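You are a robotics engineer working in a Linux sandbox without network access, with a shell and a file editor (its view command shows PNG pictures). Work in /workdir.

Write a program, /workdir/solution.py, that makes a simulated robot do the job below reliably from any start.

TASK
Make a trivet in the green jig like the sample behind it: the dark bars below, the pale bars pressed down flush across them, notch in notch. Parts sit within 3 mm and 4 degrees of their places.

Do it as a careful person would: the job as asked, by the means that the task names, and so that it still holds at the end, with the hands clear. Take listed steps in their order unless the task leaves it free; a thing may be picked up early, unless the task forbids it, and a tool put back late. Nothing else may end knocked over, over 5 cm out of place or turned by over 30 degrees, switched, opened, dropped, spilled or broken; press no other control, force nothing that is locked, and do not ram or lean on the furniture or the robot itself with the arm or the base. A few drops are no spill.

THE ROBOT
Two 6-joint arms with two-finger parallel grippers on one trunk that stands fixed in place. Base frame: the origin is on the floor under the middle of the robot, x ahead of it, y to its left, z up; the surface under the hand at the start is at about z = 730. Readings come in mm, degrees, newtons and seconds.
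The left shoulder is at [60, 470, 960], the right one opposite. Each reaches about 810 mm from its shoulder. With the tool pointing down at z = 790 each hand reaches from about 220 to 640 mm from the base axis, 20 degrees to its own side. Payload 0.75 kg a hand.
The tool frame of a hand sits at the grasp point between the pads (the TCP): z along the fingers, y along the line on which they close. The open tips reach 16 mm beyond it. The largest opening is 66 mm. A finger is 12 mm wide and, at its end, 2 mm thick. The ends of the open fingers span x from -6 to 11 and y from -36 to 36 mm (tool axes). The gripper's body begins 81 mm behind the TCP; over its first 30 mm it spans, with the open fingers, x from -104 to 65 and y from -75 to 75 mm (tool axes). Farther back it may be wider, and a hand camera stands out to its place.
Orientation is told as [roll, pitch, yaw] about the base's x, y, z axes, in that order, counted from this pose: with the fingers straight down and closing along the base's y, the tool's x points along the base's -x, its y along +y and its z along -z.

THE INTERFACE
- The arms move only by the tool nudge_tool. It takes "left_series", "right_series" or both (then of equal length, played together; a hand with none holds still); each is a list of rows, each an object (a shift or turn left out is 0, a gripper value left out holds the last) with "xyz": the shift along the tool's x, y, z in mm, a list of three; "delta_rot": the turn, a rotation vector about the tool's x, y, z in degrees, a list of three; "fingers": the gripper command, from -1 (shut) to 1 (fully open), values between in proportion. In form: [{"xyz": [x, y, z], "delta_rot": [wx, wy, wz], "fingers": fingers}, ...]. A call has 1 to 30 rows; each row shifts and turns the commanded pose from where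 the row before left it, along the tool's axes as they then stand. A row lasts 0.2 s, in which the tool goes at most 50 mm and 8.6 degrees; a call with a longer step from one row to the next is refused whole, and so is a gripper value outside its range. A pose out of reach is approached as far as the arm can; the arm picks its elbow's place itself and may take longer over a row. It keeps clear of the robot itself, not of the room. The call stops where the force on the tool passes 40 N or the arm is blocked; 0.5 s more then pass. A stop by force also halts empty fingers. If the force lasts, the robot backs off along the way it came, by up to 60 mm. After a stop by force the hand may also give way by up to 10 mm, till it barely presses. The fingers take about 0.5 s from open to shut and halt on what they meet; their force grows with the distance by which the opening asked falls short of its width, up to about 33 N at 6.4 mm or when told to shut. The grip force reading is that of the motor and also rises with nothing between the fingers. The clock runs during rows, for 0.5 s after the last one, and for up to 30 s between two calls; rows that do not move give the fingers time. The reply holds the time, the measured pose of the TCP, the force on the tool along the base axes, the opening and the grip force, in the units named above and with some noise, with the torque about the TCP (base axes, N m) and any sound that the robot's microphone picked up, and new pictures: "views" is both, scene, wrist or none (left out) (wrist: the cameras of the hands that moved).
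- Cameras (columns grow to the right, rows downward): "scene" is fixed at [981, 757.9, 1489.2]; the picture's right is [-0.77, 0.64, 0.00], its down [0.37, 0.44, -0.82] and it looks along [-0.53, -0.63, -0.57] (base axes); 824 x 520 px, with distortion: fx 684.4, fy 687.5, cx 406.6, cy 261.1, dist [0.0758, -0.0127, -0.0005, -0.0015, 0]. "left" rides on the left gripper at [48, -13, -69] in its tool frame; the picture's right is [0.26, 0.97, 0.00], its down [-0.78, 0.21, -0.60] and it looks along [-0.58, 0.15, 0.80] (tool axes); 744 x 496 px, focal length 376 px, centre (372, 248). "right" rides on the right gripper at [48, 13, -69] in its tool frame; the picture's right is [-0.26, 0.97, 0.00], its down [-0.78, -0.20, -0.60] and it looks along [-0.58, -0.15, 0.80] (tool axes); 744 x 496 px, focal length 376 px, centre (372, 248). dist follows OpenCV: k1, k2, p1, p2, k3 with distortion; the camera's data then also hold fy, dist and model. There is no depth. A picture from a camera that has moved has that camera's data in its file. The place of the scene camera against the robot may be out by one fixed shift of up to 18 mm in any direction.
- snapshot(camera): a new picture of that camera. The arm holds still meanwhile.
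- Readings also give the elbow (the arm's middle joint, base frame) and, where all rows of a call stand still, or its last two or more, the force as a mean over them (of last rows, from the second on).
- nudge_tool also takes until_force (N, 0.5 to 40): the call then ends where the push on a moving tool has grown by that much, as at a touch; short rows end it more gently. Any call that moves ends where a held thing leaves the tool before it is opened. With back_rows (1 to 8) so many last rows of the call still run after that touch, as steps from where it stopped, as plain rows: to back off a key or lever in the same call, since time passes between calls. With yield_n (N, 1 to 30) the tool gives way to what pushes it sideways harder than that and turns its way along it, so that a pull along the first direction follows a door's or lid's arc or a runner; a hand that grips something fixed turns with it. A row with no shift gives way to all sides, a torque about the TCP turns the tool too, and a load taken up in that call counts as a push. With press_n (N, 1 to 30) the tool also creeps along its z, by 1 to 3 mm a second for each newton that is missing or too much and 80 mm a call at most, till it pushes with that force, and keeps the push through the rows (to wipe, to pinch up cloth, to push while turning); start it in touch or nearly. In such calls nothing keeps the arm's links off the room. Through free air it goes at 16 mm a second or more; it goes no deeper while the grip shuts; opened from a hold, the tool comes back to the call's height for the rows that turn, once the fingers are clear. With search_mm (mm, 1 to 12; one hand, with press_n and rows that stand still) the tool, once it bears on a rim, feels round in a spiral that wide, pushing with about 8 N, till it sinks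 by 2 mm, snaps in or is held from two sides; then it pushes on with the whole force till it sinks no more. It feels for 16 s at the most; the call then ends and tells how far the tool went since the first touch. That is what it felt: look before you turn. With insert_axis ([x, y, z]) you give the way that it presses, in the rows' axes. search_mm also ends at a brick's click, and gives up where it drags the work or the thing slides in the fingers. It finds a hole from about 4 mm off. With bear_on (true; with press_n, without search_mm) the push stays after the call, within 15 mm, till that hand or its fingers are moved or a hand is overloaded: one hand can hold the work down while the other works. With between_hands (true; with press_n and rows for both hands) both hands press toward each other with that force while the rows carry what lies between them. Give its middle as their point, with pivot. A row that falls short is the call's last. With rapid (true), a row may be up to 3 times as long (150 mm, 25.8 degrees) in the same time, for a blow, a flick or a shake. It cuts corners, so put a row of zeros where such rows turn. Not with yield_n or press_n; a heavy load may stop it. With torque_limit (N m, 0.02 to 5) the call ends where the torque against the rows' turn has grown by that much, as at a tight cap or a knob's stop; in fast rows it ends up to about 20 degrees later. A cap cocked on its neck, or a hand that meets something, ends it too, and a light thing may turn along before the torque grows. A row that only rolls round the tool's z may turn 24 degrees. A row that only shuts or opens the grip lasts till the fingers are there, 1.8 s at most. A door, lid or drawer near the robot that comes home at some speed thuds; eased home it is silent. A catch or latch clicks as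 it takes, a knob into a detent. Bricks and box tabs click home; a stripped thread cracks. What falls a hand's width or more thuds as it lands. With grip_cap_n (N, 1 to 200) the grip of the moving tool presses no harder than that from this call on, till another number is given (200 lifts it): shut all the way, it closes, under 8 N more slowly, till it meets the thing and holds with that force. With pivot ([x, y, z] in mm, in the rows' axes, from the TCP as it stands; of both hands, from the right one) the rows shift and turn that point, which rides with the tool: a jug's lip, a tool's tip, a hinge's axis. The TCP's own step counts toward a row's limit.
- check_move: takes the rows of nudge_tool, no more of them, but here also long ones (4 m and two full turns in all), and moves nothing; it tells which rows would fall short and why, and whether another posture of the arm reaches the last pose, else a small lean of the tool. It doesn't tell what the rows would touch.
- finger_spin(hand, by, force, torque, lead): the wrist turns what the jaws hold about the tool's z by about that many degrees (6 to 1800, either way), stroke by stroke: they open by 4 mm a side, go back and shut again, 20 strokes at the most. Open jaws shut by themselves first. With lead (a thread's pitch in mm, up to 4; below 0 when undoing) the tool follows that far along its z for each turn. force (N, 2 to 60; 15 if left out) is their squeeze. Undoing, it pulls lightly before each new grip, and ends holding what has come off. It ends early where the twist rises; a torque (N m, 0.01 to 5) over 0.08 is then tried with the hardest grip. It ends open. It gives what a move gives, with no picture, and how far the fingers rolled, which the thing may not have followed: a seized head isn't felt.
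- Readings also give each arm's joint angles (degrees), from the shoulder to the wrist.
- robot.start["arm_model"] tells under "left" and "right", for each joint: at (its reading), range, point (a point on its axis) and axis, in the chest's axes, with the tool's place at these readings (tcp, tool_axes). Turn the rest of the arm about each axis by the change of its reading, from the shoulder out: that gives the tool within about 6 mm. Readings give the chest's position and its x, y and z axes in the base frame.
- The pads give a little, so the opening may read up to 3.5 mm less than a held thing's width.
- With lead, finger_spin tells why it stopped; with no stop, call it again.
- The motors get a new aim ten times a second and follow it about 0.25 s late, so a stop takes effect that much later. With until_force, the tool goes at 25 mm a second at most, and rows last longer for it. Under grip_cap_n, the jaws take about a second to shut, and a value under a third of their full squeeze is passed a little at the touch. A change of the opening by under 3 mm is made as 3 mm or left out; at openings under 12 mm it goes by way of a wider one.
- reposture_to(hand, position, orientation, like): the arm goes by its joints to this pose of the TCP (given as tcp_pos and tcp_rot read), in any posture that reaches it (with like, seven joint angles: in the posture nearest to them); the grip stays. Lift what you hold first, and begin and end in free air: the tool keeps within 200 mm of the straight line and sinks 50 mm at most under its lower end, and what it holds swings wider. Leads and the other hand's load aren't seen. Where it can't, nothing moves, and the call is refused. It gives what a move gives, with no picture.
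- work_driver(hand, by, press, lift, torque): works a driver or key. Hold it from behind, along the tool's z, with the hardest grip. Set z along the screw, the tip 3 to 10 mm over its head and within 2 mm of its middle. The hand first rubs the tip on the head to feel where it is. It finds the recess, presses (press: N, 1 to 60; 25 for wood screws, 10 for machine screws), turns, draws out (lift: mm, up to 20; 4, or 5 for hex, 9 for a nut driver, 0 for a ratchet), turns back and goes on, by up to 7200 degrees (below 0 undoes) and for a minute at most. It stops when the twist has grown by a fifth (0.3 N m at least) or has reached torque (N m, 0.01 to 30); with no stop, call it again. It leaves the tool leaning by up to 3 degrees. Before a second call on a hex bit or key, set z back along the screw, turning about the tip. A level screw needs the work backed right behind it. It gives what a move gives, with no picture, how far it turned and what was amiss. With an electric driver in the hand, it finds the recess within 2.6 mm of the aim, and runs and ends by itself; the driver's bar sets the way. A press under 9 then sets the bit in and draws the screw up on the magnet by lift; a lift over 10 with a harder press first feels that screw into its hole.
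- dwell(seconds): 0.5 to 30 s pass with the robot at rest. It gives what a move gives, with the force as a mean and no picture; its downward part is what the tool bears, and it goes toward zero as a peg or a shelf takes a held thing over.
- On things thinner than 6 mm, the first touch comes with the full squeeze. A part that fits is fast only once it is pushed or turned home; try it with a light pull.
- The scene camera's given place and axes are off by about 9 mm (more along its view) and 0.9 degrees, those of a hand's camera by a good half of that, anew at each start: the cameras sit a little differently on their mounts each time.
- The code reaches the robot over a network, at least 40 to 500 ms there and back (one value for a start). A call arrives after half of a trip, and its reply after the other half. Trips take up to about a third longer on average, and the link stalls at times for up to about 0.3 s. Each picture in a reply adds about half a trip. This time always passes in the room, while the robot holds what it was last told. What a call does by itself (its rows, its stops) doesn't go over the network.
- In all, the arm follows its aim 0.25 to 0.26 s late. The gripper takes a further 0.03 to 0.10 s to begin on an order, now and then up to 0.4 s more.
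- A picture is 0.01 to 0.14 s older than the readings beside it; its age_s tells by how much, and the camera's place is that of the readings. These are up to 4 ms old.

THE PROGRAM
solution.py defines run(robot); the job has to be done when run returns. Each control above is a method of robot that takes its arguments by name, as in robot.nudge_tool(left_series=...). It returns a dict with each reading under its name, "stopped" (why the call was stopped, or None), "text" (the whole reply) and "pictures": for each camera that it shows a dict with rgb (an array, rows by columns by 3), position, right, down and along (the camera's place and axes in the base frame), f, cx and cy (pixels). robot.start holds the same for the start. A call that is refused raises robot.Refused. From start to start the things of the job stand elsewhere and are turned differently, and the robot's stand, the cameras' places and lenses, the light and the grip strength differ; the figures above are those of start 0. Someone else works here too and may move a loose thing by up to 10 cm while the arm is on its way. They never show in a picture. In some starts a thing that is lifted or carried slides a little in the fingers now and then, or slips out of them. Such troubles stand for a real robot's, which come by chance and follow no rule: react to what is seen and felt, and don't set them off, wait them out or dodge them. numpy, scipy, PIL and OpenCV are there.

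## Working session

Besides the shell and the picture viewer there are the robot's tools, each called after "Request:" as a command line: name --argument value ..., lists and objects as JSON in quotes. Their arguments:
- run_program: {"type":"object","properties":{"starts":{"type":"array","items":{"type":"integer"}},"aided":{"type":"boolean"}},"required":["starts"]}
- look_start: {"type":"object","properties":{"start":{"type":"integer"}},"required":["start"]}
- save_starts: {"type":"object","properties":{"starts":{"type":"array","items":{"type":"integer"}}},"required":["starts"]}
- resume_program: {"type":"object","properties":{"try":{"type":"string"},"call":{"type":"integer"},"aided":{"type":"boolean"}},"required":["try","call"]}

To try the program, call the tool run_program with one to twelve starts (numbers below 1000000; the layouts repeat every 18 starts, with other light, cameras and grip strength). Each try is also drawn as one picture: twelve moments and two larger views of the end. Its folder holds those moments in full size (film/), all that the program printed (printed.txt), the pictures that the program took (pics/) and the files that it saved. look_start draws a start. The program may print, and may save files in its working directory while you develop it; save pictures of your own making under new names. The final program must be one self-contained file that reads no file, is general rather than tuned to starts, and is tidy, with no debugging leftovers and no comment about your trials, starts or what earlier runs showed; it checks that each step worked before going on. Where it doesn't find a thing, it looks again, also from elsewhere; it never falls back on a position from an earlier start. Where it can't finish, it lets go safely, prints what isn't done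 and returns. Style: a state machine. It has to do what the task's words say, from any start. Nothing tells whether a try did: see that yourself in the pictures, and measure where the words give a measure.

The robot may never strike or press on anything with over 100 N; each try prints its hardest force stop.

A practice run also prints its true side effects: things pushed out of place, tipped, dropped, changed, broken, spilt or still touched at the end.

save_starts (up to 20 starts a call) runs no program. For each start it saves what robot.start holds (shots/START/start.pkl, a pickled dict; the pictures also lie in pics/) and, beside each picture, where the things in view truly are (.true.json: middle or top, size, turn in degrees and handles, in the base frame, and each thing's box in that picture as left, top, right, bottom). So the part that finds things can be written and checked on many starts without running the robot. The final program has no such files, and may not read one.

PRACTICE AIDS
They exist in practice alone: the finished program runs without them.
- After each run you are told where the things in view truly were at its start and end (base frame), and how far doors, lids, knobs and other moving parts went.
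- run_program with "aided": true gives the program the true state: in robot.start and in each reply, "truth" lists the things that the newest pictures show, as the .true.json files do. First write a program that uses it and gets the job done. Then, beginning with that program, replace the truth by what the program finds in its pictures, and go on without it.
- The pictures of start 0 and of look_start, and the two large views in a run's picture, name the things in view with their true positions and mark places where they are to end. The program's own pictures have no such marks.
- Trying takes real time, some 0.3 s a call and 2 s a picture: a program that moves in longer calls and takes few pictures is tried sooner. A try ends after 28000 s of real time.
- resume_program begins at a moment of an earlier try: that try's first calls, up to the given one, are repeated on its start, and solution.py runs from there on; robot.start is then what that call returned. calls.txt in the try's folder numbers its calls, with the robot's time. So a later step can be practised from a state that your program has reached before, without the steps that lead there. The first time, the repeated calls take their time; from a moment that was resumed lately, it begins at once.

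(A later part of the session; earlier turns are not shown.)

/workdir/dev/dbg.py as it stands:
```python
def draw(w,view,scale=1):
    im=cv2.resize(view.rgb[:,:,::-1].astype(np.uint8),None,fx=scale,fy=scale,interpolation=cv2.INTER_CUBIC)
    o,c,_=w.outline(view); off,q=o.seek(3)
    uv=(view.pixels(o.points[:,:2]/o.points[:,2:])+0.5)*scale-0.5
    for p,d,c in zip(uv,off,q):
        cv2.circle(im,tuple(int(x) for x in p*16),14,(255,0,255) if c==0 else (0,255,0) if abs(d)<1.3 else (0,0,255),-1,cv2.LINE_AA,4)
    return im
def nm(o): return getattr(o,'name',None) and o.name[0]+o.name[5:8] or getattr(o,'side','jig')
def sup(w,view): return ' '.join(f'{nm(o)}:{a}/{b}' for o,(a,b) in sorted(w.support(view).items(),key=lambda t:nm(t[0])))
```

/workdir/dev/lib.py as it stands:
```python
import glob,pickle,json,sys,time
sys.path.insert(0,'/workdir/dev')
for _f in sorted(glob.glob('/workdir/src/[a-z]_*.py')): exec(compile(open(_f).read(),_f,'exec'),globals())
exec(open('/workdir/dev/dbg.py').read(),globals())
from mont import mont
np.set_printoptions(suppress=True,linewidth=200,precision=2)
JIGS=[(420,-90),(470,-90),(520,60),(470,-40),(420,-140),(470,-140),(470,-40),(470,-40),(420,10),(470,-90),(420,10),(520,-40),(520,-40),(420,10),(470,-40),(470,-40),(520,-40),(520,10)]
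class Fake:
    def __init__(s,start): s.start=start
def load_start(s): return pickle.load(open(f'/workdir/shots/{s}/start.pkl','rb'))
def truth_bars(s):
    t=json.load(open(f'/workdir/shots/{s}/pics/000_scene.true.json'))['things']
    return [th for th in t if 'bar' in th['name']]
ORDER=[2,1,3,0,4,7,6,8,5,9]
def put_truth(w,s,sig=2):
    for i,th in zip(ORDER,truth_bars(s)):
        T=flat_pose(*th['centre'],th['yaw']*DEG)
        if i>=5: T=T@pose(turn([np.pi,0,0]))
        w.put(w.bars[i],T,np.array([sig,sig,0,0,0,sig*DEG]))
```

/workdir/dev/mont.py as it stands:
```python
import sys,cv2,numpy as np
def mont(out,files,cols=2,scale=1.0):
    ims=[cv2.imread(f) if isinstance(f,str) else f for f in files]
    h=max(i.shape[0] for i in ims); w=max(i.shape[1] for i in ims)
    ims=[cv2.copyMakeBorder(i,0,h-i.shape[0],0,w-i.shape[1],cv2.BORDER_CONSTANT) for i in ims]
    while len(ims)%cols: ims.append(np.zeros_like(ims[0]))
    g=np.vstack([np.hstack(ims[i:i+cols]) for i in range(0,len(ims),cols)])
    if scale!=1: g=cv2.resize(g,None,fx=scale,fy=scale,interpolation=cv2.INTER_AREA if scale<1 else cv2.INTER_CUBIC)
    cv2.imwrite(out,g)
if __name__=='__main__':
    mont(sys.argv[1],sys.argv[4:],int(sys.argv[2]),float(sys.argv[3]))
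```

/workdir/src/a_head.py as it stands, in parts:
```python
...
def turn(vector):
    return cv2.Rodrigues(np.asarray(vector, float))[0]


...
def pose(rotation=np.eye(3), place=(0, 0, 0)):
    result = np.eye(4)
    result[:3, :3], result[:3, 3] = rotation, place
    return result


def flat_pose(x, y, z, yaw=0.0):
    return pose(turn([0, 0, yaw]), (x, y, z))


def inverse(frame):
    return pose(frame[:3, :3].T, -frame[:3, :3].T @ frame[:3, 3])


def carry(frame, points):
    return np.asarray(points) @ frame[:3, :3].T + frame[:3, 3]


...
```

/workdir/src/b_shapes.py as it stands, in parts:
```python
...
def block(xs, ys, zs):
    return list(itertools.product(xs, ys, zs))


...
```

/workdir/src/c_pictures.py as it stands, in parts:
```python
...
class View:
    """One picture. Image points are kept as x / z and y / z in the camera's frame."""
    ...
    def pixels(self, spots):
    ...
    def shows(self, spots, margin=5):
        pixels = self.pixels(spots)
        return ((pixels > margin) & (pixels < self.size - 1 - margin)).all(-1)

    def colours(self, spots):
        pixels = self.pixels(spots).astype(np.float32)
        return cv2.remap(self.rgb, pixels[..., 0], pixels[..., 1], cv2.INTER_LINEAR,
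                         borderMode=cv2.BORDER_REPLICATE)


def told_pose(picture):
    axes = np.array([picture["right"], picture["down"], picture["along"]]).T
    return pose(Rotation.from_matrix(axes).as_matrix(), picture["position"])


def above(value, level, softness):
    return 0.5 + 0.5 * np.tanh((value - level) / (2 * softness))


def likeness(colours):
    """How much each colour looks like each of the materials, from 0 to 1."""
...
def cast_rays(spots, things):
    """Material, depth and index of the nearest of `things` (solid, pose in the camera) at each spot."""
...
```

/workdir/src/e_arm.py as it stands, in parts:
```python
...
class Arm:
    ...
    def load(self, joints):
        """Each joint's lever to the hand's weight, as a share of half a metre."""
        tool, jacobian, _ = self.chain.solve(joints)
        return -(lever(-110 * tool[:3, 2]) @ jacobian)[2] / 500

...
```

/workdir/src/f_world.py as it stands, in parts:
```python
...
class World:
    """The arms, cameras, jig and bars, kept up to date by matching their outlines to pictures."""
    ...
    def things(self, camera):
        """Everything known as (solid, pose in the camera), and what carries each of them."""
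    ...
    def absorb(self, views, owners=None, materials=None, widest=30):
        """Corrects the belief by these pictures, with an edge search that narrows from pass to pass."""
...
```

View /workdir/start0/pics/000_scene.png

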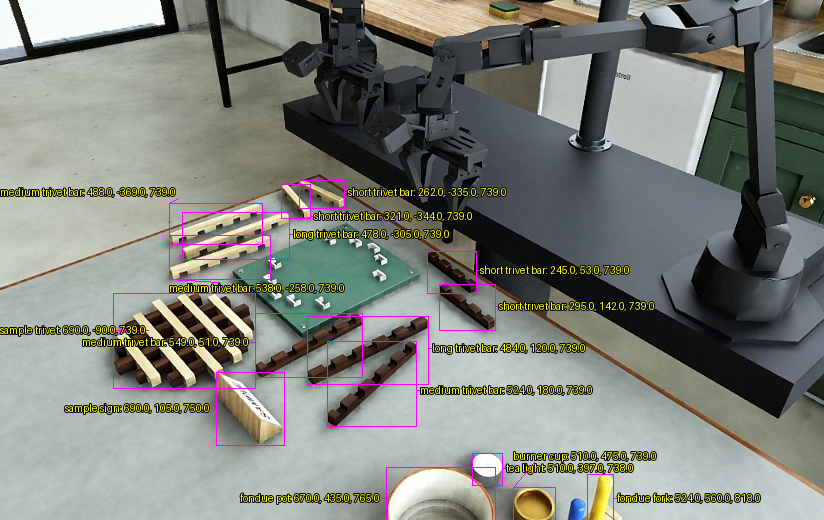

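```bash
cd /workdir; cat dev/vis0.py | head -120; cat dev/bev0.py; cat shots/0/pics/000_scene.true.json | head -80; ls pics | head
```

```text
import cv2
import numpy as np
from scipy.spatial import ConvexHull

TABLE, GREEN, WHITE, DARK, PALE, BLACK = range(6)

def rod(v):
    return cv2.Rodrigues(np.asarray(v, float))[0]
def rotvec(R):
    from scipy.spatial.transform import Rotation
    return Rotation.from_matrix(R).as_rotvec()
def pose(R=np.eye(3), p=(0, 0, 0)):
    T = np.eye(4); T[:3, :3] = R; T[:3, 3] = p
    return T
def inv(T):
    return pose(T[:3, :3].T, -T[:3, :3].T @ T[:3, 3])
def apply(T, X):
    return np.asarray(X) @ T[:3, :3].T + T[:3, 3]
def moved(T, d):
    return pose(rod(d[3:]) @ T[:3, :3], T[:3, 3] + d[:3])
def gap(A, B):
    return np.r_[A[:3, 3] - B[:3, 3], rotvec(A[:3, :3] @ B[:3, :3].T)]
def flat(x, y, z, yaw):
    return pose(rod([0, 0, yaw]), (x, y, z))

class Solid:
    def __init__(self, pieces):
        self.pieces = []
        E = []
        for k, (V, mat) in enumerate(pieces):
            V = np.array(V, float)
            h = ConvexHull(V)
            planes = np.unique(h.equations.round(5) + 0.0, axis=0)
            self.pieces.append((V, planes, mat))
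            on = np.abs(V @ planes[:, :3].T + planes[:, 3]) < 0.01
            for i in range(len(V)):
                for j in range(i):
                    f = np.flatnonzero(on[i] & on[j])
                    if len(f) >= 2:
                        E.append((k, i, j, planes[f[0], :3], planes[f[-1], :3], mat))
        self.E = E
        rows = []
        for e, (k, i, j, n1, n2, mat) in enumerate(E):
            V = self.pieces[k][0]
            L = np.linalg.norm(V[j] - V[i]); n = max(1, int(L))
            for m in range(n):
                t = (m + 0.5) / n
                rows.append(np.r_[V[i] + t * (V[j] - V[i]), (V[j] - V[i]) / L, n1, n2, mat, m - n // 2, k, i, j, t])
        self.S = np.array(rows)

def box(x0, x1, y0, y1, z0, z1):
    return [(x, y, z) for x in (x0, x1) for y in (y0, y1) for z in (z0, z1)]

G = dict(a=127.7, b=111.8, t=12., r=0.8, pitch=38., wi=7.3, tw=4.2, ls=8., ce=0.4, te=5.2, h=8.2, h2=8.2, cw=2., ch=3., cw2=2., ch2=3., wn=15., c=1.5, cz=1.5,
         fx0=-1.2, fx1=8.7, ft=1.8, fX0=-21.8, fX1=20.3, fT=27.4, fz=16., fy=0., fY=5.7)
LENGTHS = (124., 190., 218., 190., 124.)
def jig_pieces(g):
    r = g['r']
    P = [([(sx * (g['a'] - u), sy * (g['b'] - u), z) for sx in (-1, 1) for sy in (-1, 1) for u, z in ((0, -g['t']), (0, -r), (r, 0))], GREEN)]
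    def wall(h, t, cw, ch): return [(0, 0), (t, 0), (t, h), (cw, h), (0, h - ch)]
    for k, L in enumerate(LENGTHS):
        y = (k - 2) * g['pitch']; e = L / 2 + g['ce']; o = g['wi'] + g['tw']
        for sx in (-1, 1):
            P.append(([(sx * (e + u), y + v, z) for u, z in wall(g['h2'], g['te'], g['cw2'], g['ch2']) for v in (-o, o)], WHITE))
            for sy in (-1, 1):
                P.append(([(sx * x, y + sy * (g['wi'] + u), z) for u, z in wall(g['h'], g['tw'], g['cw'], g['ch']) for x in (e - g['ls'], e)], WHITE))
    return P
def bar_pieces(g, L, mat):
    n = 3 if L < 150 else 5
    c = (np.arange(n) - n // 2) * g['pitch']
    lo = np.r_[-L / 2, c + g['wn'] / 2]; hi = np.r_[c - g['wn'] / 2, L / 2]
    P = [(box(-L / 2, L / 2, -7, 7, -9, 0), mat)]
    for k, (a, b) in enumerate(zip(lo, hi)):
        prof = [(a, 0), (b, 0)]
        prof += [(a, 9)] if k == 0 else [(a, 9 - g['cz']), (a + g['c'], 9)]
        prof += [(b, 9)] if k == n else [(b, 9 - g['cz']), (b - g['c'], 9)]
        P.append(([(x, y, z) for x, z in prof for y in (-7, 7)], mat))
    return P
def finger_pieces(g, w):
    P = []
    for s in (-1, 1):
        P.append(([(x, s * (w / 2 + y), g['fz']) for x in (g['fx0'], g['fx1']) for y in (g['fy'], g['ft'])] +
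                  [(x, s * (w / 2 + y), -42) for x in (g['fX0'], g['fX1']) for y in (g['fY'], g['fT'])], BLACK))
    return P
def knuckle_pieces(w):
    return [([(x, s * (w / 2 + y), z) for x, z in ((16, -33), (28, -42), (32, -60), (-20, -60), (-15, -36)) for y in (4, 31)], -1) for s in (-1, 1)]

class View:
    def __init__(self, pic):
        self.pic = pic
        self.rgb = pic['rgb'].astype(np.float32)
        U, _, Vt = np.linalg.svd(np.array([pic['right'], pic['down'], pic['along']]).T)
        self.told = pose(U @ Vt, pic['position'])
        self.f = np.array([pic['f'], pic.get('fy', pic['f'])]); self.c = np.array([pic['cx'], pic['cy']]) - 0.5
        self.dist = pic.get('dist')
        self.size = np.array(self.rgb.shape[1::-1])
    def pixel(self, xy):
        if self.dist is not None:
            k1, k2, p1, p2, k3 = self.dist
            x, y = xy[..., 0], xy[..., 1]; r2 = np.minimum(x * x + y * y, 2.0)
            k = 1 + r2 * (k1 + r2 * (k2 + r2 * k3))
            xy = np.stack([x * k + 2 * p1 * x * y + p2 * (r2 + 2 * x * x), y * k + p1 * (r2 + 2 * y * y) + 2 * p2 * x * y], -1)
        return xy * self.f + self.c
    def colours(self, xy):
        uv = self.pixel(xy).astype(np.float32)
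        return cv2.remap(self.rgb, uv[..., 0], uv[..., 1], cv2.INTER_LINEAR, borderMode=cv2.BORDER_REPLICATE)

def cast(xy, things):
    """things: (solid, pose in camera). Returns material, depth, index."""
    D = np.c_[xy, np.ones(len(xy))]
    mat = np.zeros(len(xy), int); depth = np.full(len(xy), 1e9); who = np.full(len(xy), -1)
    for n, (solid, T) in enumerate(things):
        for V, planes, m in solid.pieces:
            Vc = apply(T, V)
            if Vc[:, 2].max() < 1: continue
            if Vc[:, 2].min() > 1:
                q = Vc[:, :2] / Vc[:, 2:]; lo, hi = q.min(0), q.max(0)
                i = np.flatnonzero((xy[:, 0] > lo[0]) & (xy[:, 0] < hi[0]) & (xy[:, 1] > lo[1]) & (xy[:, 1] < hi[1]))
                if not len(i): continue
            else: i = np.arange(len(xy))
import pickle,numpy as np,cv2,sys
def project(p,X):
    R=np.array([p['right'],p['down'],p['along']])
    c=(X-p['position'])@R.T
    x=c[...,0]/c[...,2];y=c[...,1]/c[...,2]
    if p.get('dist') is not None:
        k1,k2,p1,p2,k3=p['dist'];r2=x*x+y*y;f=1+k1*r2+k2*r2*r2+k3*r2**3
        x,y=x*f+2*p1*x*y+p2*(r2+2*x*x),y*f+p1*(r2+2*y*y)+2*p2*x*y
    return np.stack([p['f']*x+p['cx'],p.get('fy',p['f'])*y+p['cy']],-1)
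def bev(p,x0,x1,y0,y1,z,s):
    xs=np.arange(x0,x1,1/s);ys=np.arange(y0,y1,1/s)
    X=np.stack(np.broadcast_arrays(xs[:,None],ys[None,:],z),-1).astype(float)
    uv=project(p,X).astype(np.float32)
    im=cv2.remap(p['rgb'][:,:,::-1],uv[...,0],uv[...,1],cv2.INTER_CUBIC)
    for x in range(int(np.ceil(x0/20)*20),x1,20):
        cv2.line(im,(0,int((x-x0)*s)),(8,int((x-x0)*s)),(0,0,255)); cv2.putText(im,str(x),(10,int((x-x0)*s)+4),0,0.35,(0,0,255))
    for y in range(int(np.ceil(y0/20)*20),y1,20):
        cv2.line(im,(int((y-y0)*s),0),(int((y-y0)*s),8),(0,0,255)); cv2.putText(im,str(y),(int((y-y0)*s)-10,20),0,0.35,(0,0,255))
    return im
if __name__=='__main__':
    d=pickle.load(open('shots/7/start.pkl','rb'))
    a=bev(d['pictures']['scene'],330,880,-180,100,748,2)
    d=pickle.load(open('shots/3/start.pkl','rb'))
    b=bev(d['pictures']['scene'],330,880,-180,100,738,2)
    cv2.imwrite('pics/m.png',np.hstack([a,b]))
{"time_s": 0.0, "things": [{"name": "long trivet bar", "centre": [484.0, 120.0, 739.0], "size": [218.0, 14.0, 18.0], "yaw": -4.0, "tilt": 0, "foot_top_z": [730.0, 748.0], "box": [307, 316, 428, 384]}, {"name": "medium trivet bar", "centre": [549.0, 51.0, 739.0], "size": [190.0, 14.0, 18.0], "yaw": 0.0, "tilt": 0, "foot_top_z": [730.0, 748.0], "box": [255, 313, 362, 377]}, {"name": "medium trivet bar", "centre": [524.0, 180.0, 739.0], "size": [190.0, 14.0, 18.0], "yaw": 12.0, "tilt": 0, "foot_top_z": [730.0, 748.0], "box": [327, 341, 416, 426]}, {"name": "short trivet bar", "centre": [245.0, 53.0, 739.0], "size": [124.0, 14.0, 18.0], "yaw": -95.0, "tilt": 0, "foot_top_z": [730.0, 748.0], "box": [427, 251, 476, 293]}, {"name": "short trivet bar", "centre": [295.0, 142.0, 739.0], "size": [124.0, 14.0, 18.0], "yaw": -93.0, "tilt": 0, "foot_top_z": [730.0, 748.0],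 "box": [439, 284, 495, 330]}, {"name": "long trivet bar", "centre": [478.0, -305.0, 739.0], "size": [218.0, 14.0, 18.0], "yaw": -2.0, "tilt": 0, "foot_top_z": [730.0, 748.0], "box": [182, 212, 289, 259]}, {"name": "medium trivet bar", "centre": [538.0, -258.0, 739.0], "size": [190.0, 14.0, 18.0], "yaw": 175.0, "tilt": 0, "foot_top_z": [730.0, 748.0], "box": [169, 235, 270, 279]}, {"name": "medium trivet bar", "centre": [488.0, -369.0, 739.0], "size": [190.0, 14.0, 18.0], "yaw": -2.0, "tilt": 0, "foot_top_z": [730.0, 748.0], "box": [169, 203, 262, 244]}, {"name": "short trivet bar", "centre": [262.0, -335.0, 739.0], "size": [124.0, 14.0, 18.0], "yaw": -81.0, "tilt": 0, "foot_top_z": [730.0, 748.0], "box": [299, 180, 344, 208]}, {"name": "short trivet bar", "centre": [321.0, -344.0, 739.0], "size": [124.0, 14.0, 18.0], "yaw": -101.0, "tilt": 0, "foot_top_z": [730.0, 748.0], "box": [281, 184, 310, 218]}, {"name": "tea light", "centre": [510.0, 397.0, 738.0], "size": [38.0, 38.0, 16.0], "yaw": -90.0, "tilt": 0, "foot_top_z": [730.0, 746.0], "box": [472, 453, 502, 485]}, {"name": "sample sign", "centre": [690.0, 105.0, 750.0], "size": [120.0, 40.0, 40.0], "yaw": -90.0, "tilt": 0, "foot_top_z": [730.0, 770.0], "box": [216, 372, 284, 445]}, {"name": "burner cup", "centre": [510.0, 475.0, 739.0], "size": [48.0, 48.0, 19.0], "yaw": -90.0, "tilt": 0, "foot_top_z": [730.0, 749.0], "box": [513, 487, 555, 525]}, {"name": "fondue pot", "centre": [670.0, 435.0, 765.0], "size": [199.0, 117.0, 70.0], "yaw": 0.0, "tilt": 0, "foot_top_z": [730.0, 800.0], "box": [386, 467, 495, 524]}, {"name": "fondue fork", "centre": [524.0, 560.0, 818.0], "size": [14.0, 14.0, 147.0], "yaw": -90.0, "tilt": 0, "foot_top_z": [745.0, 892.0], "box": [587, 474, 613, 525]}, {"name": "sample trivet", "centre": [690.0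, -90.0, 739.0], "size": [218.0, 218.0, 18.0], "yaw": -90.0, "tilt": 0, "foot_top_z": [730.0, 748.0], "box": [113, 293, 255, 388]}]}m.png
scenes0.png
scenes1.png
scenes2.png
```

```bash
cd /workdir; cat > /tmp/a.py <<'E'
from lib import *
L=pickle.load(open('runs/003_start3/log.pkl','rb'))
ims=[e['rep']['pictures'][e['side']]['rgb'][:,:,::-1] for e in L if e['tag']=='cal']
mont('pics/m.png',[ims[i] for i in (0,3,14,16,18,20,24,36,38,40,42,43)],3,0.7)
E
PYTHONPATH=dev python3 /tmp/a.py
```

```text
Traceback (most recent call last):
  File "/tmp/a.py", line 1, in <module>
    from lib import *
  File "/workdir/dev/lib.py", line 3, in <module>
    for _f in sorted(glob.glob('/workdir/src/[a-z]_*.py')): exec(compile(open(_f).read(),_f,'exec'),globals())
                                                            ~~~~^^^^^^^^^^^^^^^^^^^^^^^^^^^^^^^^^^^^^^^^^^^^^^
  File "/workdir/src/a_head.py", line 7, in <module>
    import cv2
ModuleNotFoundError: No module named 'cv2'
```

View /workdir/pics/m.png

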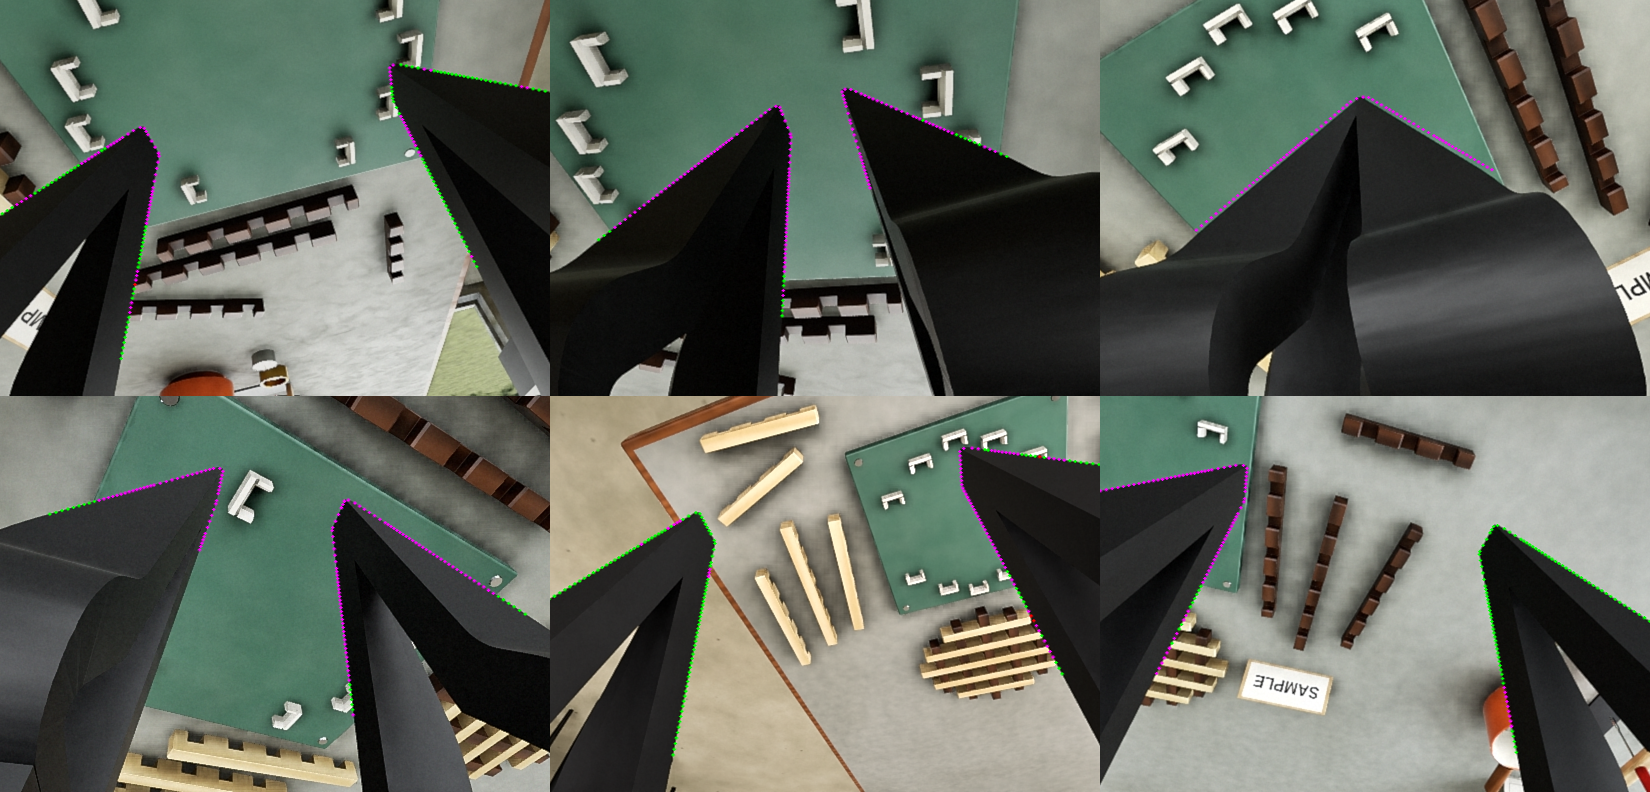

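```bash
cd /workdir; echo $PYTHONPATH; cat > dev/py <<'E'
#!/bin/bash
cd /workdir; PYTHONPATH=/workdir/dev:$PYTHONPATH exec python3 "$@"
E
chmod +x dev/py; dev/py /tmp/a.py
```

```text
(no output)
```

View /workdir/pics/m.png

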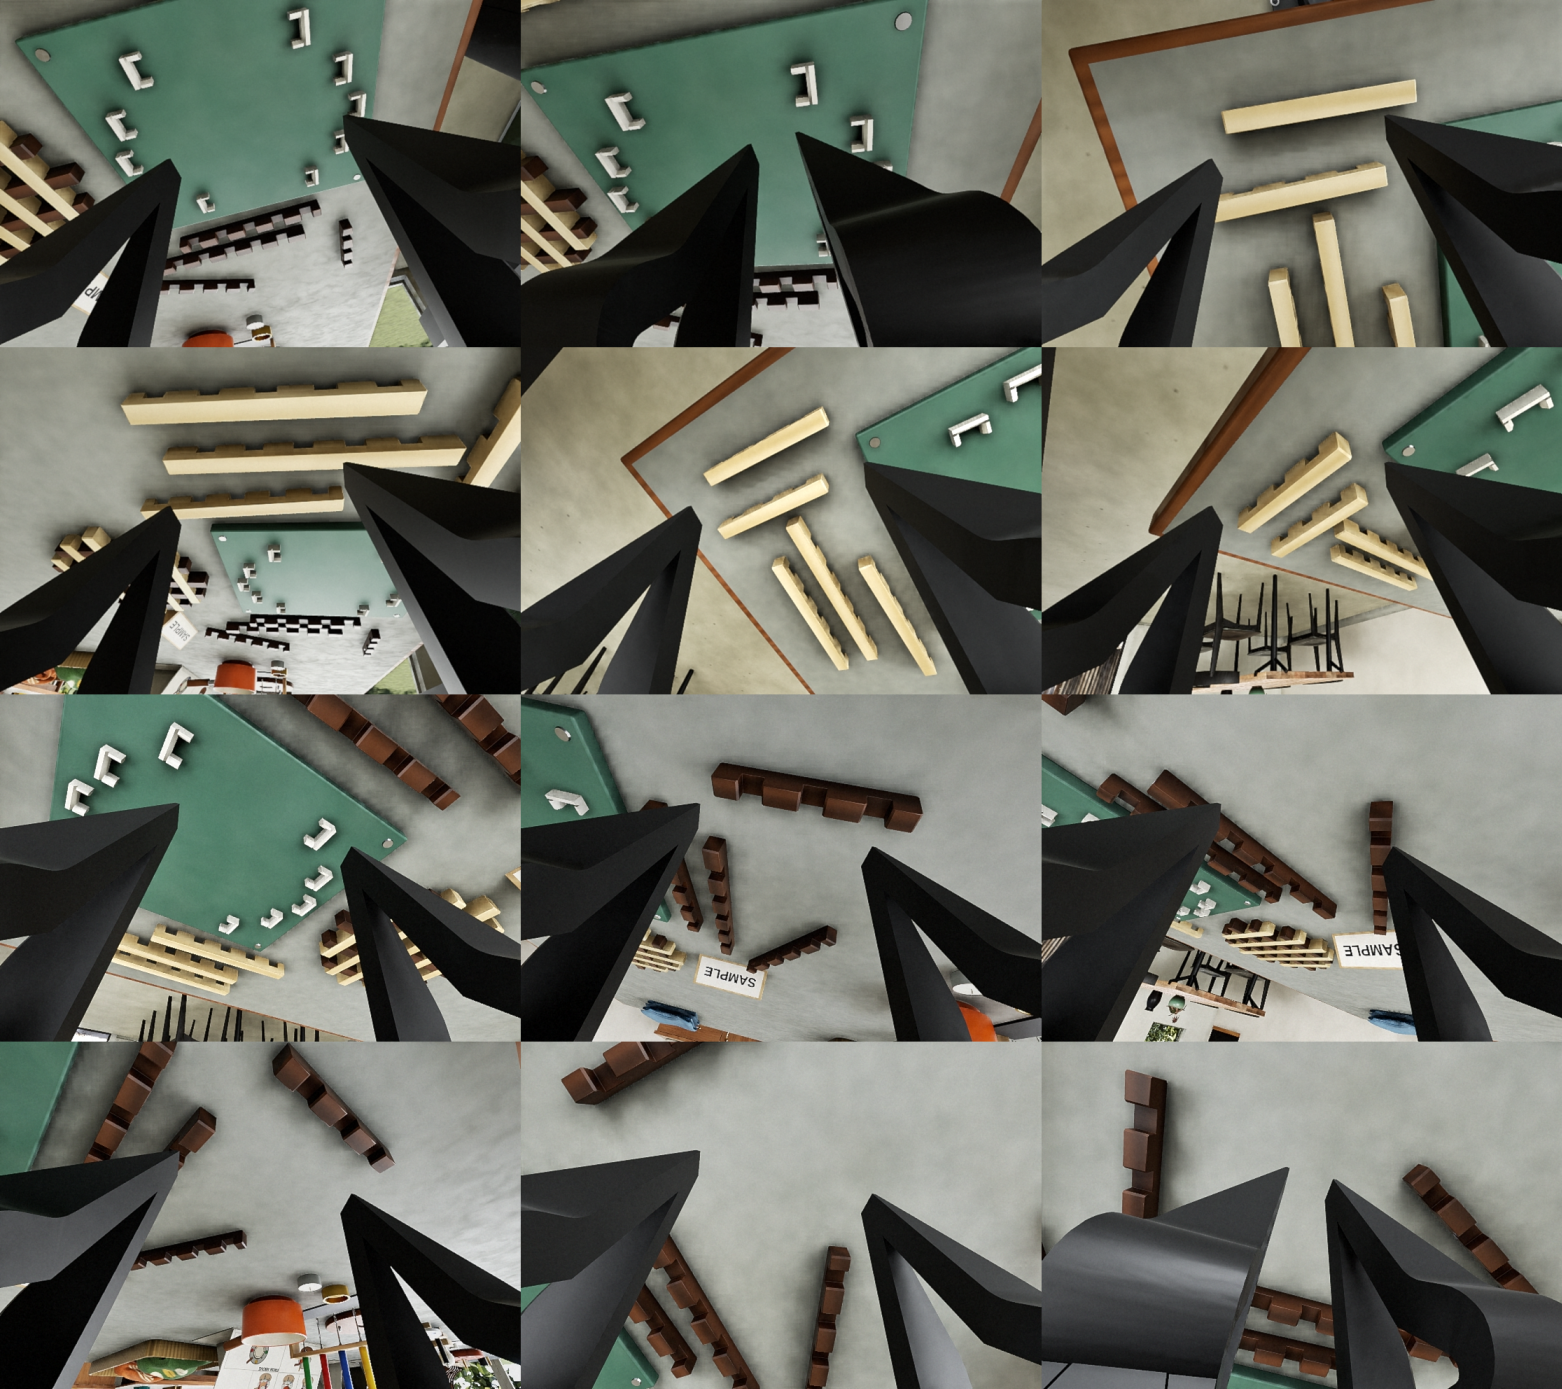

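```bash
cd /workdir; cat > src/g_search.py <<'E'
# ---------------------------------------------------------------- finding things

class Plan:
    """A picture laid onto the table, as cells seen from above."""

    CELL = 2.0
    XS, YS = np.arange(100, 940, CELL), np.arange(-620, 620, CELL)

    def __init__(self, world, view):
        self.view, self.eye = view, inverse(world.cameras[view.camera].pose)
        self.things = world.things(view.camera)[0]

    def spots(self, height, stride=1):
        cells = np.stack(np.broadcast_arrays(self.XS[::stride, None], self.YS[::stride], TABLE_Z + height), -1)
        points = carry(self.eye, cells)
        return points[..., :2] / np.maximum(points[..., 2:], 1.0)

    def share(self, material, height):
        spots = self.spots(height)
        return likeness(self.view.colours(spots))[..., material] * self.view.shows(spots)

    def open_to_view(self, height):
        """The cells in the picture that no known thing hides, the jig apart."""
        spots = self.spots(height, 2)
        shown = self.view.shows(spots)
        shown[shown] = np.isin(cast_rays(spots[shown], self.things)[0], (TABLE, GREEN, WHITE))
        return cv2.erode(np.kron(shown, np.ones((2, 2))), np.ones((3, 3))).astype(np.float32)

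    def place(self, row, column):
        return np.array([self.XS[0], self.YS[0]]) + self.CELL * np.array([row, column])

    def rectangles(self, maps, scorer, step):
        """Turns the maps through half a turn and lists (score, place, yaw, kind) at the scores' peaks."""
        rows, columns = np.nonzero(cv2.blur(maps[0], (5, 5)) > 0.4)
        found = []
        for yaw in np.arange(0, np.pi, step) if len(rows) else ():
            axes = turn([0, 0, yaw])[:2, :2]
            turned = np.c_[rows, columns] @ axes
            low, high = turned.min(0) - 20, turned.max(0) + 20
            back = np.c_[axes, axes @ low][::-1][:, [1, 0, 2]]
            size = tuple(int(n) for n in (high - low)[::-1])
            warped = [cv2.warpAffine(m, back, size, flags=cv2.INTER_LINEAR | cv2.WARP_INVERSE_MAP) for m in maps]
            for kind, score in scorer(*warped):
                for row, column in np.argwhere((score > 0.3) & (score == cv2.dilate(score, np.ones((7, 7))))):
                    found.append((score[row, column], self.place(*axes @ (low + [row, column])), yaw, kind))
        return sorted(found, key=lambda item: -item[0])

    def mean_over(self, cells, length, width, along=0.0, across=0.0):
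        size = [int(extent / self.CELL / 2) * 2 + 1 for extent in (width, length)]
        mean = cv2.blur(cells, size, borderType=cv2.BORDER_CONSTANT)
        return np.roll(mean, (-round(along / self.CELL), -round(across / self.CELL)), (0, 1))

    def plates(self):
        def scorer(green):
            inner = self.mean_over(green, *2 * PLATE_HALF)
            yield None, inner - 2 * np.maximum(1.6 * self.mean_over(green, *2.53 * PLATE_HALF) - inner, 0)

        return self.rectangles([self.share(GREEN, PLATE_HEIGHT - 3).astype(np.float32)], scorer, 3 * DEG)

    def bars(self, material, lengths, floor=0.0):
        """Strips of the material as long as a bar, with both ends in view and something else around."""
        seen = self.open_to_view(floor + 9)
        share = sum(self.share(material, floor + height) for height in (3, 9, 15)) / 3

        def scorer(wood, seen):
            for length in lengths:
                core = self.mean_over(wood, length - 6, 10)
                tips = np.minimum(*(self.mean_over(wood, 14, 10, sign * (length / 2 - 9)) for sign in (-1, 1)))
                ends = np.maximum(*(self.mean_over(1 - seen + wood, 10, 10, sign * (length / 2 + 9))
                                    for sign in (-1, 1)))
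                flanks = sum(self.mean_over(wood, length, 6, 0, sign * 15) for sign in (-1, 1)) / 2
                yield length, core + 0.3 * (tips - 1) - 0.3 * ends - 0.5 * flanks

        return self.rectangles([(share * seen).astype(np.float32), seen], scorer, 2.5 * DEG)

    def lattice(self, behind):
        """The place beyond x = `behind` where dark and pale wood are most mixed, and how much."""
        dark, pale = (self.mean_over(self.share(material, BAR_HEIGHT - 3), 50, 50) for material in (DARK, PALE))
        mixed = self.mean_over(np.sqrt(np.abs(dark * pale)), 170, 170) * (self.XS > behind)[:, None]
        return self.place(*np.unravel_index(mixed.argmax(), mixed.shape)), mixed.max()
E
cat > dev/t2.py <<'E'
from lib import *
for s in range(18):
    st=load_start(s); w=World(Fake(st)); v=View('scene',st['pictures']['scene'])
    t=time.time(); P=Plan(w,v); c=P.plates(); t1=time.time()-t
    sc,p,yaw,_=c[0]
    w.put(w.jig,flat_pose(*p,742,(yaw+np.pi/2)%np.pi-np.pi/2),np.array([20,20,0,0,0,4*DEG]))
    w.absorb([v],[w.jig],[GREEN],30); w.absorb([v],[w.jig])
    P=Plan(w,v); lp,lm=P.lattice(p[0]+150)
    print(s,round(sc,2),p-JIGS[s],round(yaw/DEG),len(c),round(t1,2),sup(w,v),w.jig.pose[:2,3]-JIGS[s],lp-w.jig.pose[:2,3],round(lm,2))
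E
dev/py dev/t2.py
```

```text
0 0.64 [ 38. -38.] 90 144 0.21 jig:57/237 [ 36.3  -31.87] [261.7   -6.13] 0.33
1 0.66 [ 54. -54.] 90 182 0.15 jig:75/260 [ 51.25 -75.34] [270.75   5.34] 0.44
2 0.79 [-4.  2.] 0 126 0.12 jig:233/260 [-4.84 -3.77] [274.84   3.77] 0.38
3 0.87 [10.  0.] 0 104 0.11 jig:263/299 [ 3.13 -0.5 ] [222.87  -3.5 ] 0.23
4 0.73 [-10.  10.] 0 141 0.12 jig:254/267 [-14.66   9.  ] [276.66  -1.  ] 0.34
5 0.88 [6. 2.] 0 98 0.17 jig:210/253 [-3.61  9.03] [273.61  -9.03] 0.35
6 0.78 [ -6. -10.] 0 127 0.13 jig:241/262 [-7.71 -9.42] [273.71   1.42] 0.42
7 0.73 [-10.  -6.] 0 144 0.13 jig:238/281 [-6.52  3.26] [272.52  -5.26] 0.38
8 0.79 [-10. -14.] 0 143 0.13 jig:218/264 [-2.78 -8.32] [266.78  -3.68] 0.4
9 0.67 [26. -6.] 90 135 0.19 jig:70/250 [ 20.69 -18.26] [259.31  22.26] 0.4
10 0.75 [-12.  12.] 0 147 0.13 jig:247/288 [-5.04  9.23] [247.04 -13.23] 0.29
11 0.81 [-10.  12.] 0 136 0.11 jig:223/267 [-10.73  11.92] [272.73  -5.92] 0.38
12 0.72 [-16. -12.] 0 134 0.12 jig:253/294 [-3.51 -5.55] [233.51  -6.45] 0.26
13 0.84 [26. -4.] 0 121 0.12 jig:235/270 [16.42 -4.44] [237.58  -9.56] 0.27
14 0.78 [-16.  18.] 0 137 0.13 jig:204/255 [-15.95  17.13] [271.95  -5.13] 0.35
15 0.85 [36.  8.] 0 98 0.13 jig:237/254 [ 25.05 -10.86] [274.95   6.86] 0.32
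16 0.74 [-4. 12.] 0 116 0.13 jig:205/245 [-3.19  9.  ] [261.19  -9.  ] 0.42
17 0.77 [-20.  12.] 0 139 0.15 jig:202/242 [-9.56  7.64] [271.56  -3.64] 0.42
```

```bash
cd /workdir; cat > /tmp/a.py <<'E'
from lib import *
ims=[]
for s in (0,1,9,15):
    st=load_start(s); w=World(Fake(st)); v=View('scene',st['pictures']['scene'])
    P=Plan(w,v); im=v.colours(P.spots(9))[:,:,::-1].astype(np.uint8).copy()
    cv2.circle(im,(int((JIGS[s][1]+620)/2),int((JIGS[s][0]-100)/2)),3,(0,0,255),-1)
    ims.append(im); ims.append((np.dstack([P.share(m,9) for m in (PALE,GREEN,DARK)])*255).astype(np.uint8))
mont('pics/m.png',ims,2,0.9)
E
dev/py /tmp/a.py
```

```text
(no output)
```

View /workdir/pics/m.png

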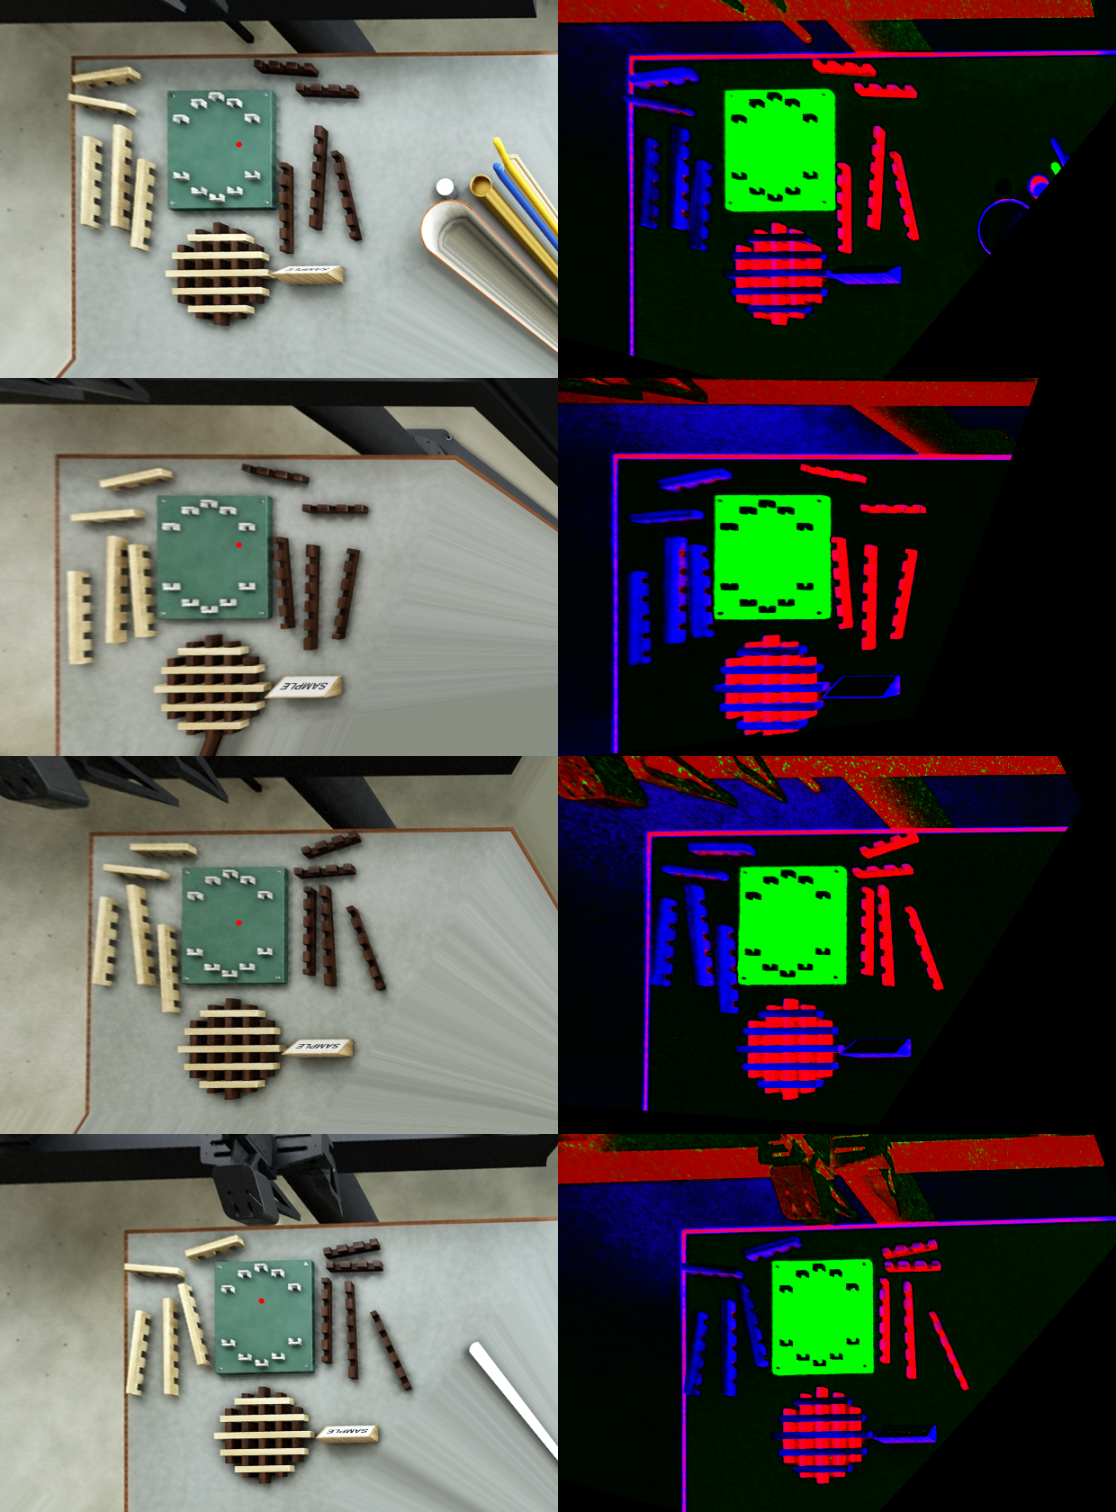

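```bash
cd /workdir; cat > /tmp/a.py <<'E'
from lib import *
from scipy.optimize import least_squares
for s in range(18):
    st=load_start(s); p=st['pictures']['scene']; v=View('scene',p); T=told_pose(p)
    th=truth_bars(s)
    def res(x):
        C=T@pose(turn(x[3:6]),x[:3]); r=[]
        for t in th:
            h=np.array(t['size'])/2
            X=carry(inverse(C)@flat_pose(*t['centre'],t['yaw']*DEG),np.array(block(*[(-a,a) for a in h])))
            uv=v.pixels(X[:,:2]/X[:,2:])+.5
            r+=list(np.r_[uv.min(0),uv.max(0)]-t['box'])
        return np.array(r)
    o=least_squares(res,np.zeros(6),loss='soft_l1')
    print(s,np.array(p['position']),round(p['f']),round(p['fy']),p['cx'],p['cy'],p['dist'][:2],o.x[:3],o.x[3:]/DEG,res(np.zeros(6)).std().round(1),res(o.x).std().round(1))
print(p.keys())
E
dev/py /tmp/a.py
```

```text
0 [ 981.   757.9 1489.2] 684 688 406.6 261.1 [ 0.08 -0.01] [ 9.7  19.59 11.63] [ 0.26  1.   -0.05] 5.5 0.5
1 [ 583.8  637.5 1345.1] 601 604 406.6 261.1 [ 0.08 -0.01] [25.47 12.51 29.43] [-0.87  0.44 -0.18] 5.8 0.6
2 [ 938.4  454.2 1490.8] 530 533 406.6 261.1 [ 0.08 -0.01] [ 1.18 16.35 -2.5 ] [ 0.76 -0.31  1.03] 3.4 0.6
3 [ 995.9   21.2 1550.3] 619 622 406.6 261.1 [ 0.08 -0.01] [-15.47   3.5   -5.31] [0.6  0.91 0.15] 2.4 0.6
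4 [ 660.9  462.9 1453.4] 563 566 406.6 261.1 [ 0.08 -0.01] [-25.31   9.36   4.19] [ 0.59  0.78 -1.06] 4.3 0.5
5 [ 880.1 -472.7 1515.9] 485 487 406.6 261.1 [ 0.08 -0.01] [ -3.99   7.71 -19.03] [ 0.6  -0.09  0.25] 2.6 0.5
6 [ 854.3  399.5 1472.4] 532 535 406.6 261.1 [ 0.08 -0.01] [ 1.54 15.76 -6.34] [ 0.16  0.19 -0.3 ] 3.1 0.6
7 [ 807.4  291.4 1520.2] 575 577 406.6 261.1 [ 0.08 -0.01] [-17.4    1.04   8.81] [-0.67  0.63 -0.87] 6.0 0.6
8 [ 880.8 -240.7 1492. ] 525 527 406.6 261.1 [ 0.08 -0.01] [8.79 0.64 4.01] [-0.47  0.49 -0.42] 3.1 0.5
9 [ 734.4  574.6 1325.6] 559 562 406.6 261.1 [ 0.08 -0.01] [-6.62 15.02  6.2 ] [ 0.71  0.95 -0.26] 2.1 0.6
10 [ 854.   120.2 1536.6] 562 565 406.6 261.1 [ 0.08 -0.01] [-6.99 11.31 11.01] [-0.2  -0.59 -0.27] 9.6 0.6
11 [ 949.3 -259.9 1542.6] 550 552 406.6 261.1 [ 0.08 -0.01] [-4.84  4.97 -9.52] [-0.55  0.07  0.73] 6.2 0.6
12 [ 989.9   24.7 1534.1] 569 571 406.6 261.1 [ 0.08 -0.01] [-8.31 10.77 13.89] [-0.73  0.97 -0.33] 4.3 0.4
13 [ 923.4  149.3 1483.9] 559 562 406.6 261.1 [ 0.08 -0.01] [-1.04  0.09 12.24] [1.05 0.53 0.04] 8.6 0.5
14 [ 916.3 -289.2 1466.3] 516 519 406.6 261.1 [ 0.08 -0.01] [ -6.4   15.96 -15.19] [-0.3  -0.06  0.77] 9.6 0.4
15 [ 839.9  504.3 1424.9] 535 537 406.6 261.1 [ 0.08 -0.01] [12.61 -1.38 -7.64] [1.09 0.79 0.65] 13.1 0.6
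16 [1149.2 -419.2 1562.3] 593 596 406.6 261.1 [ 0.08 -0.01] [11.1   7.98 -2.51] [-0.14 -1.12 -0.16] 5.9 0.5
17 [1132.1 -134.6 1675.2] 580 583 406.6 261.1 [ 0.08 -0.01] [ 2.42 11.44  1.95] [-0.49 -0.56  0.54] 8.6 0.4
dict_keys(['position', 'right', 'down', 'along', 'f', 'cx', 'cy', 'fy', 'dist', 'model', 'age_s', 'rgb'])
```

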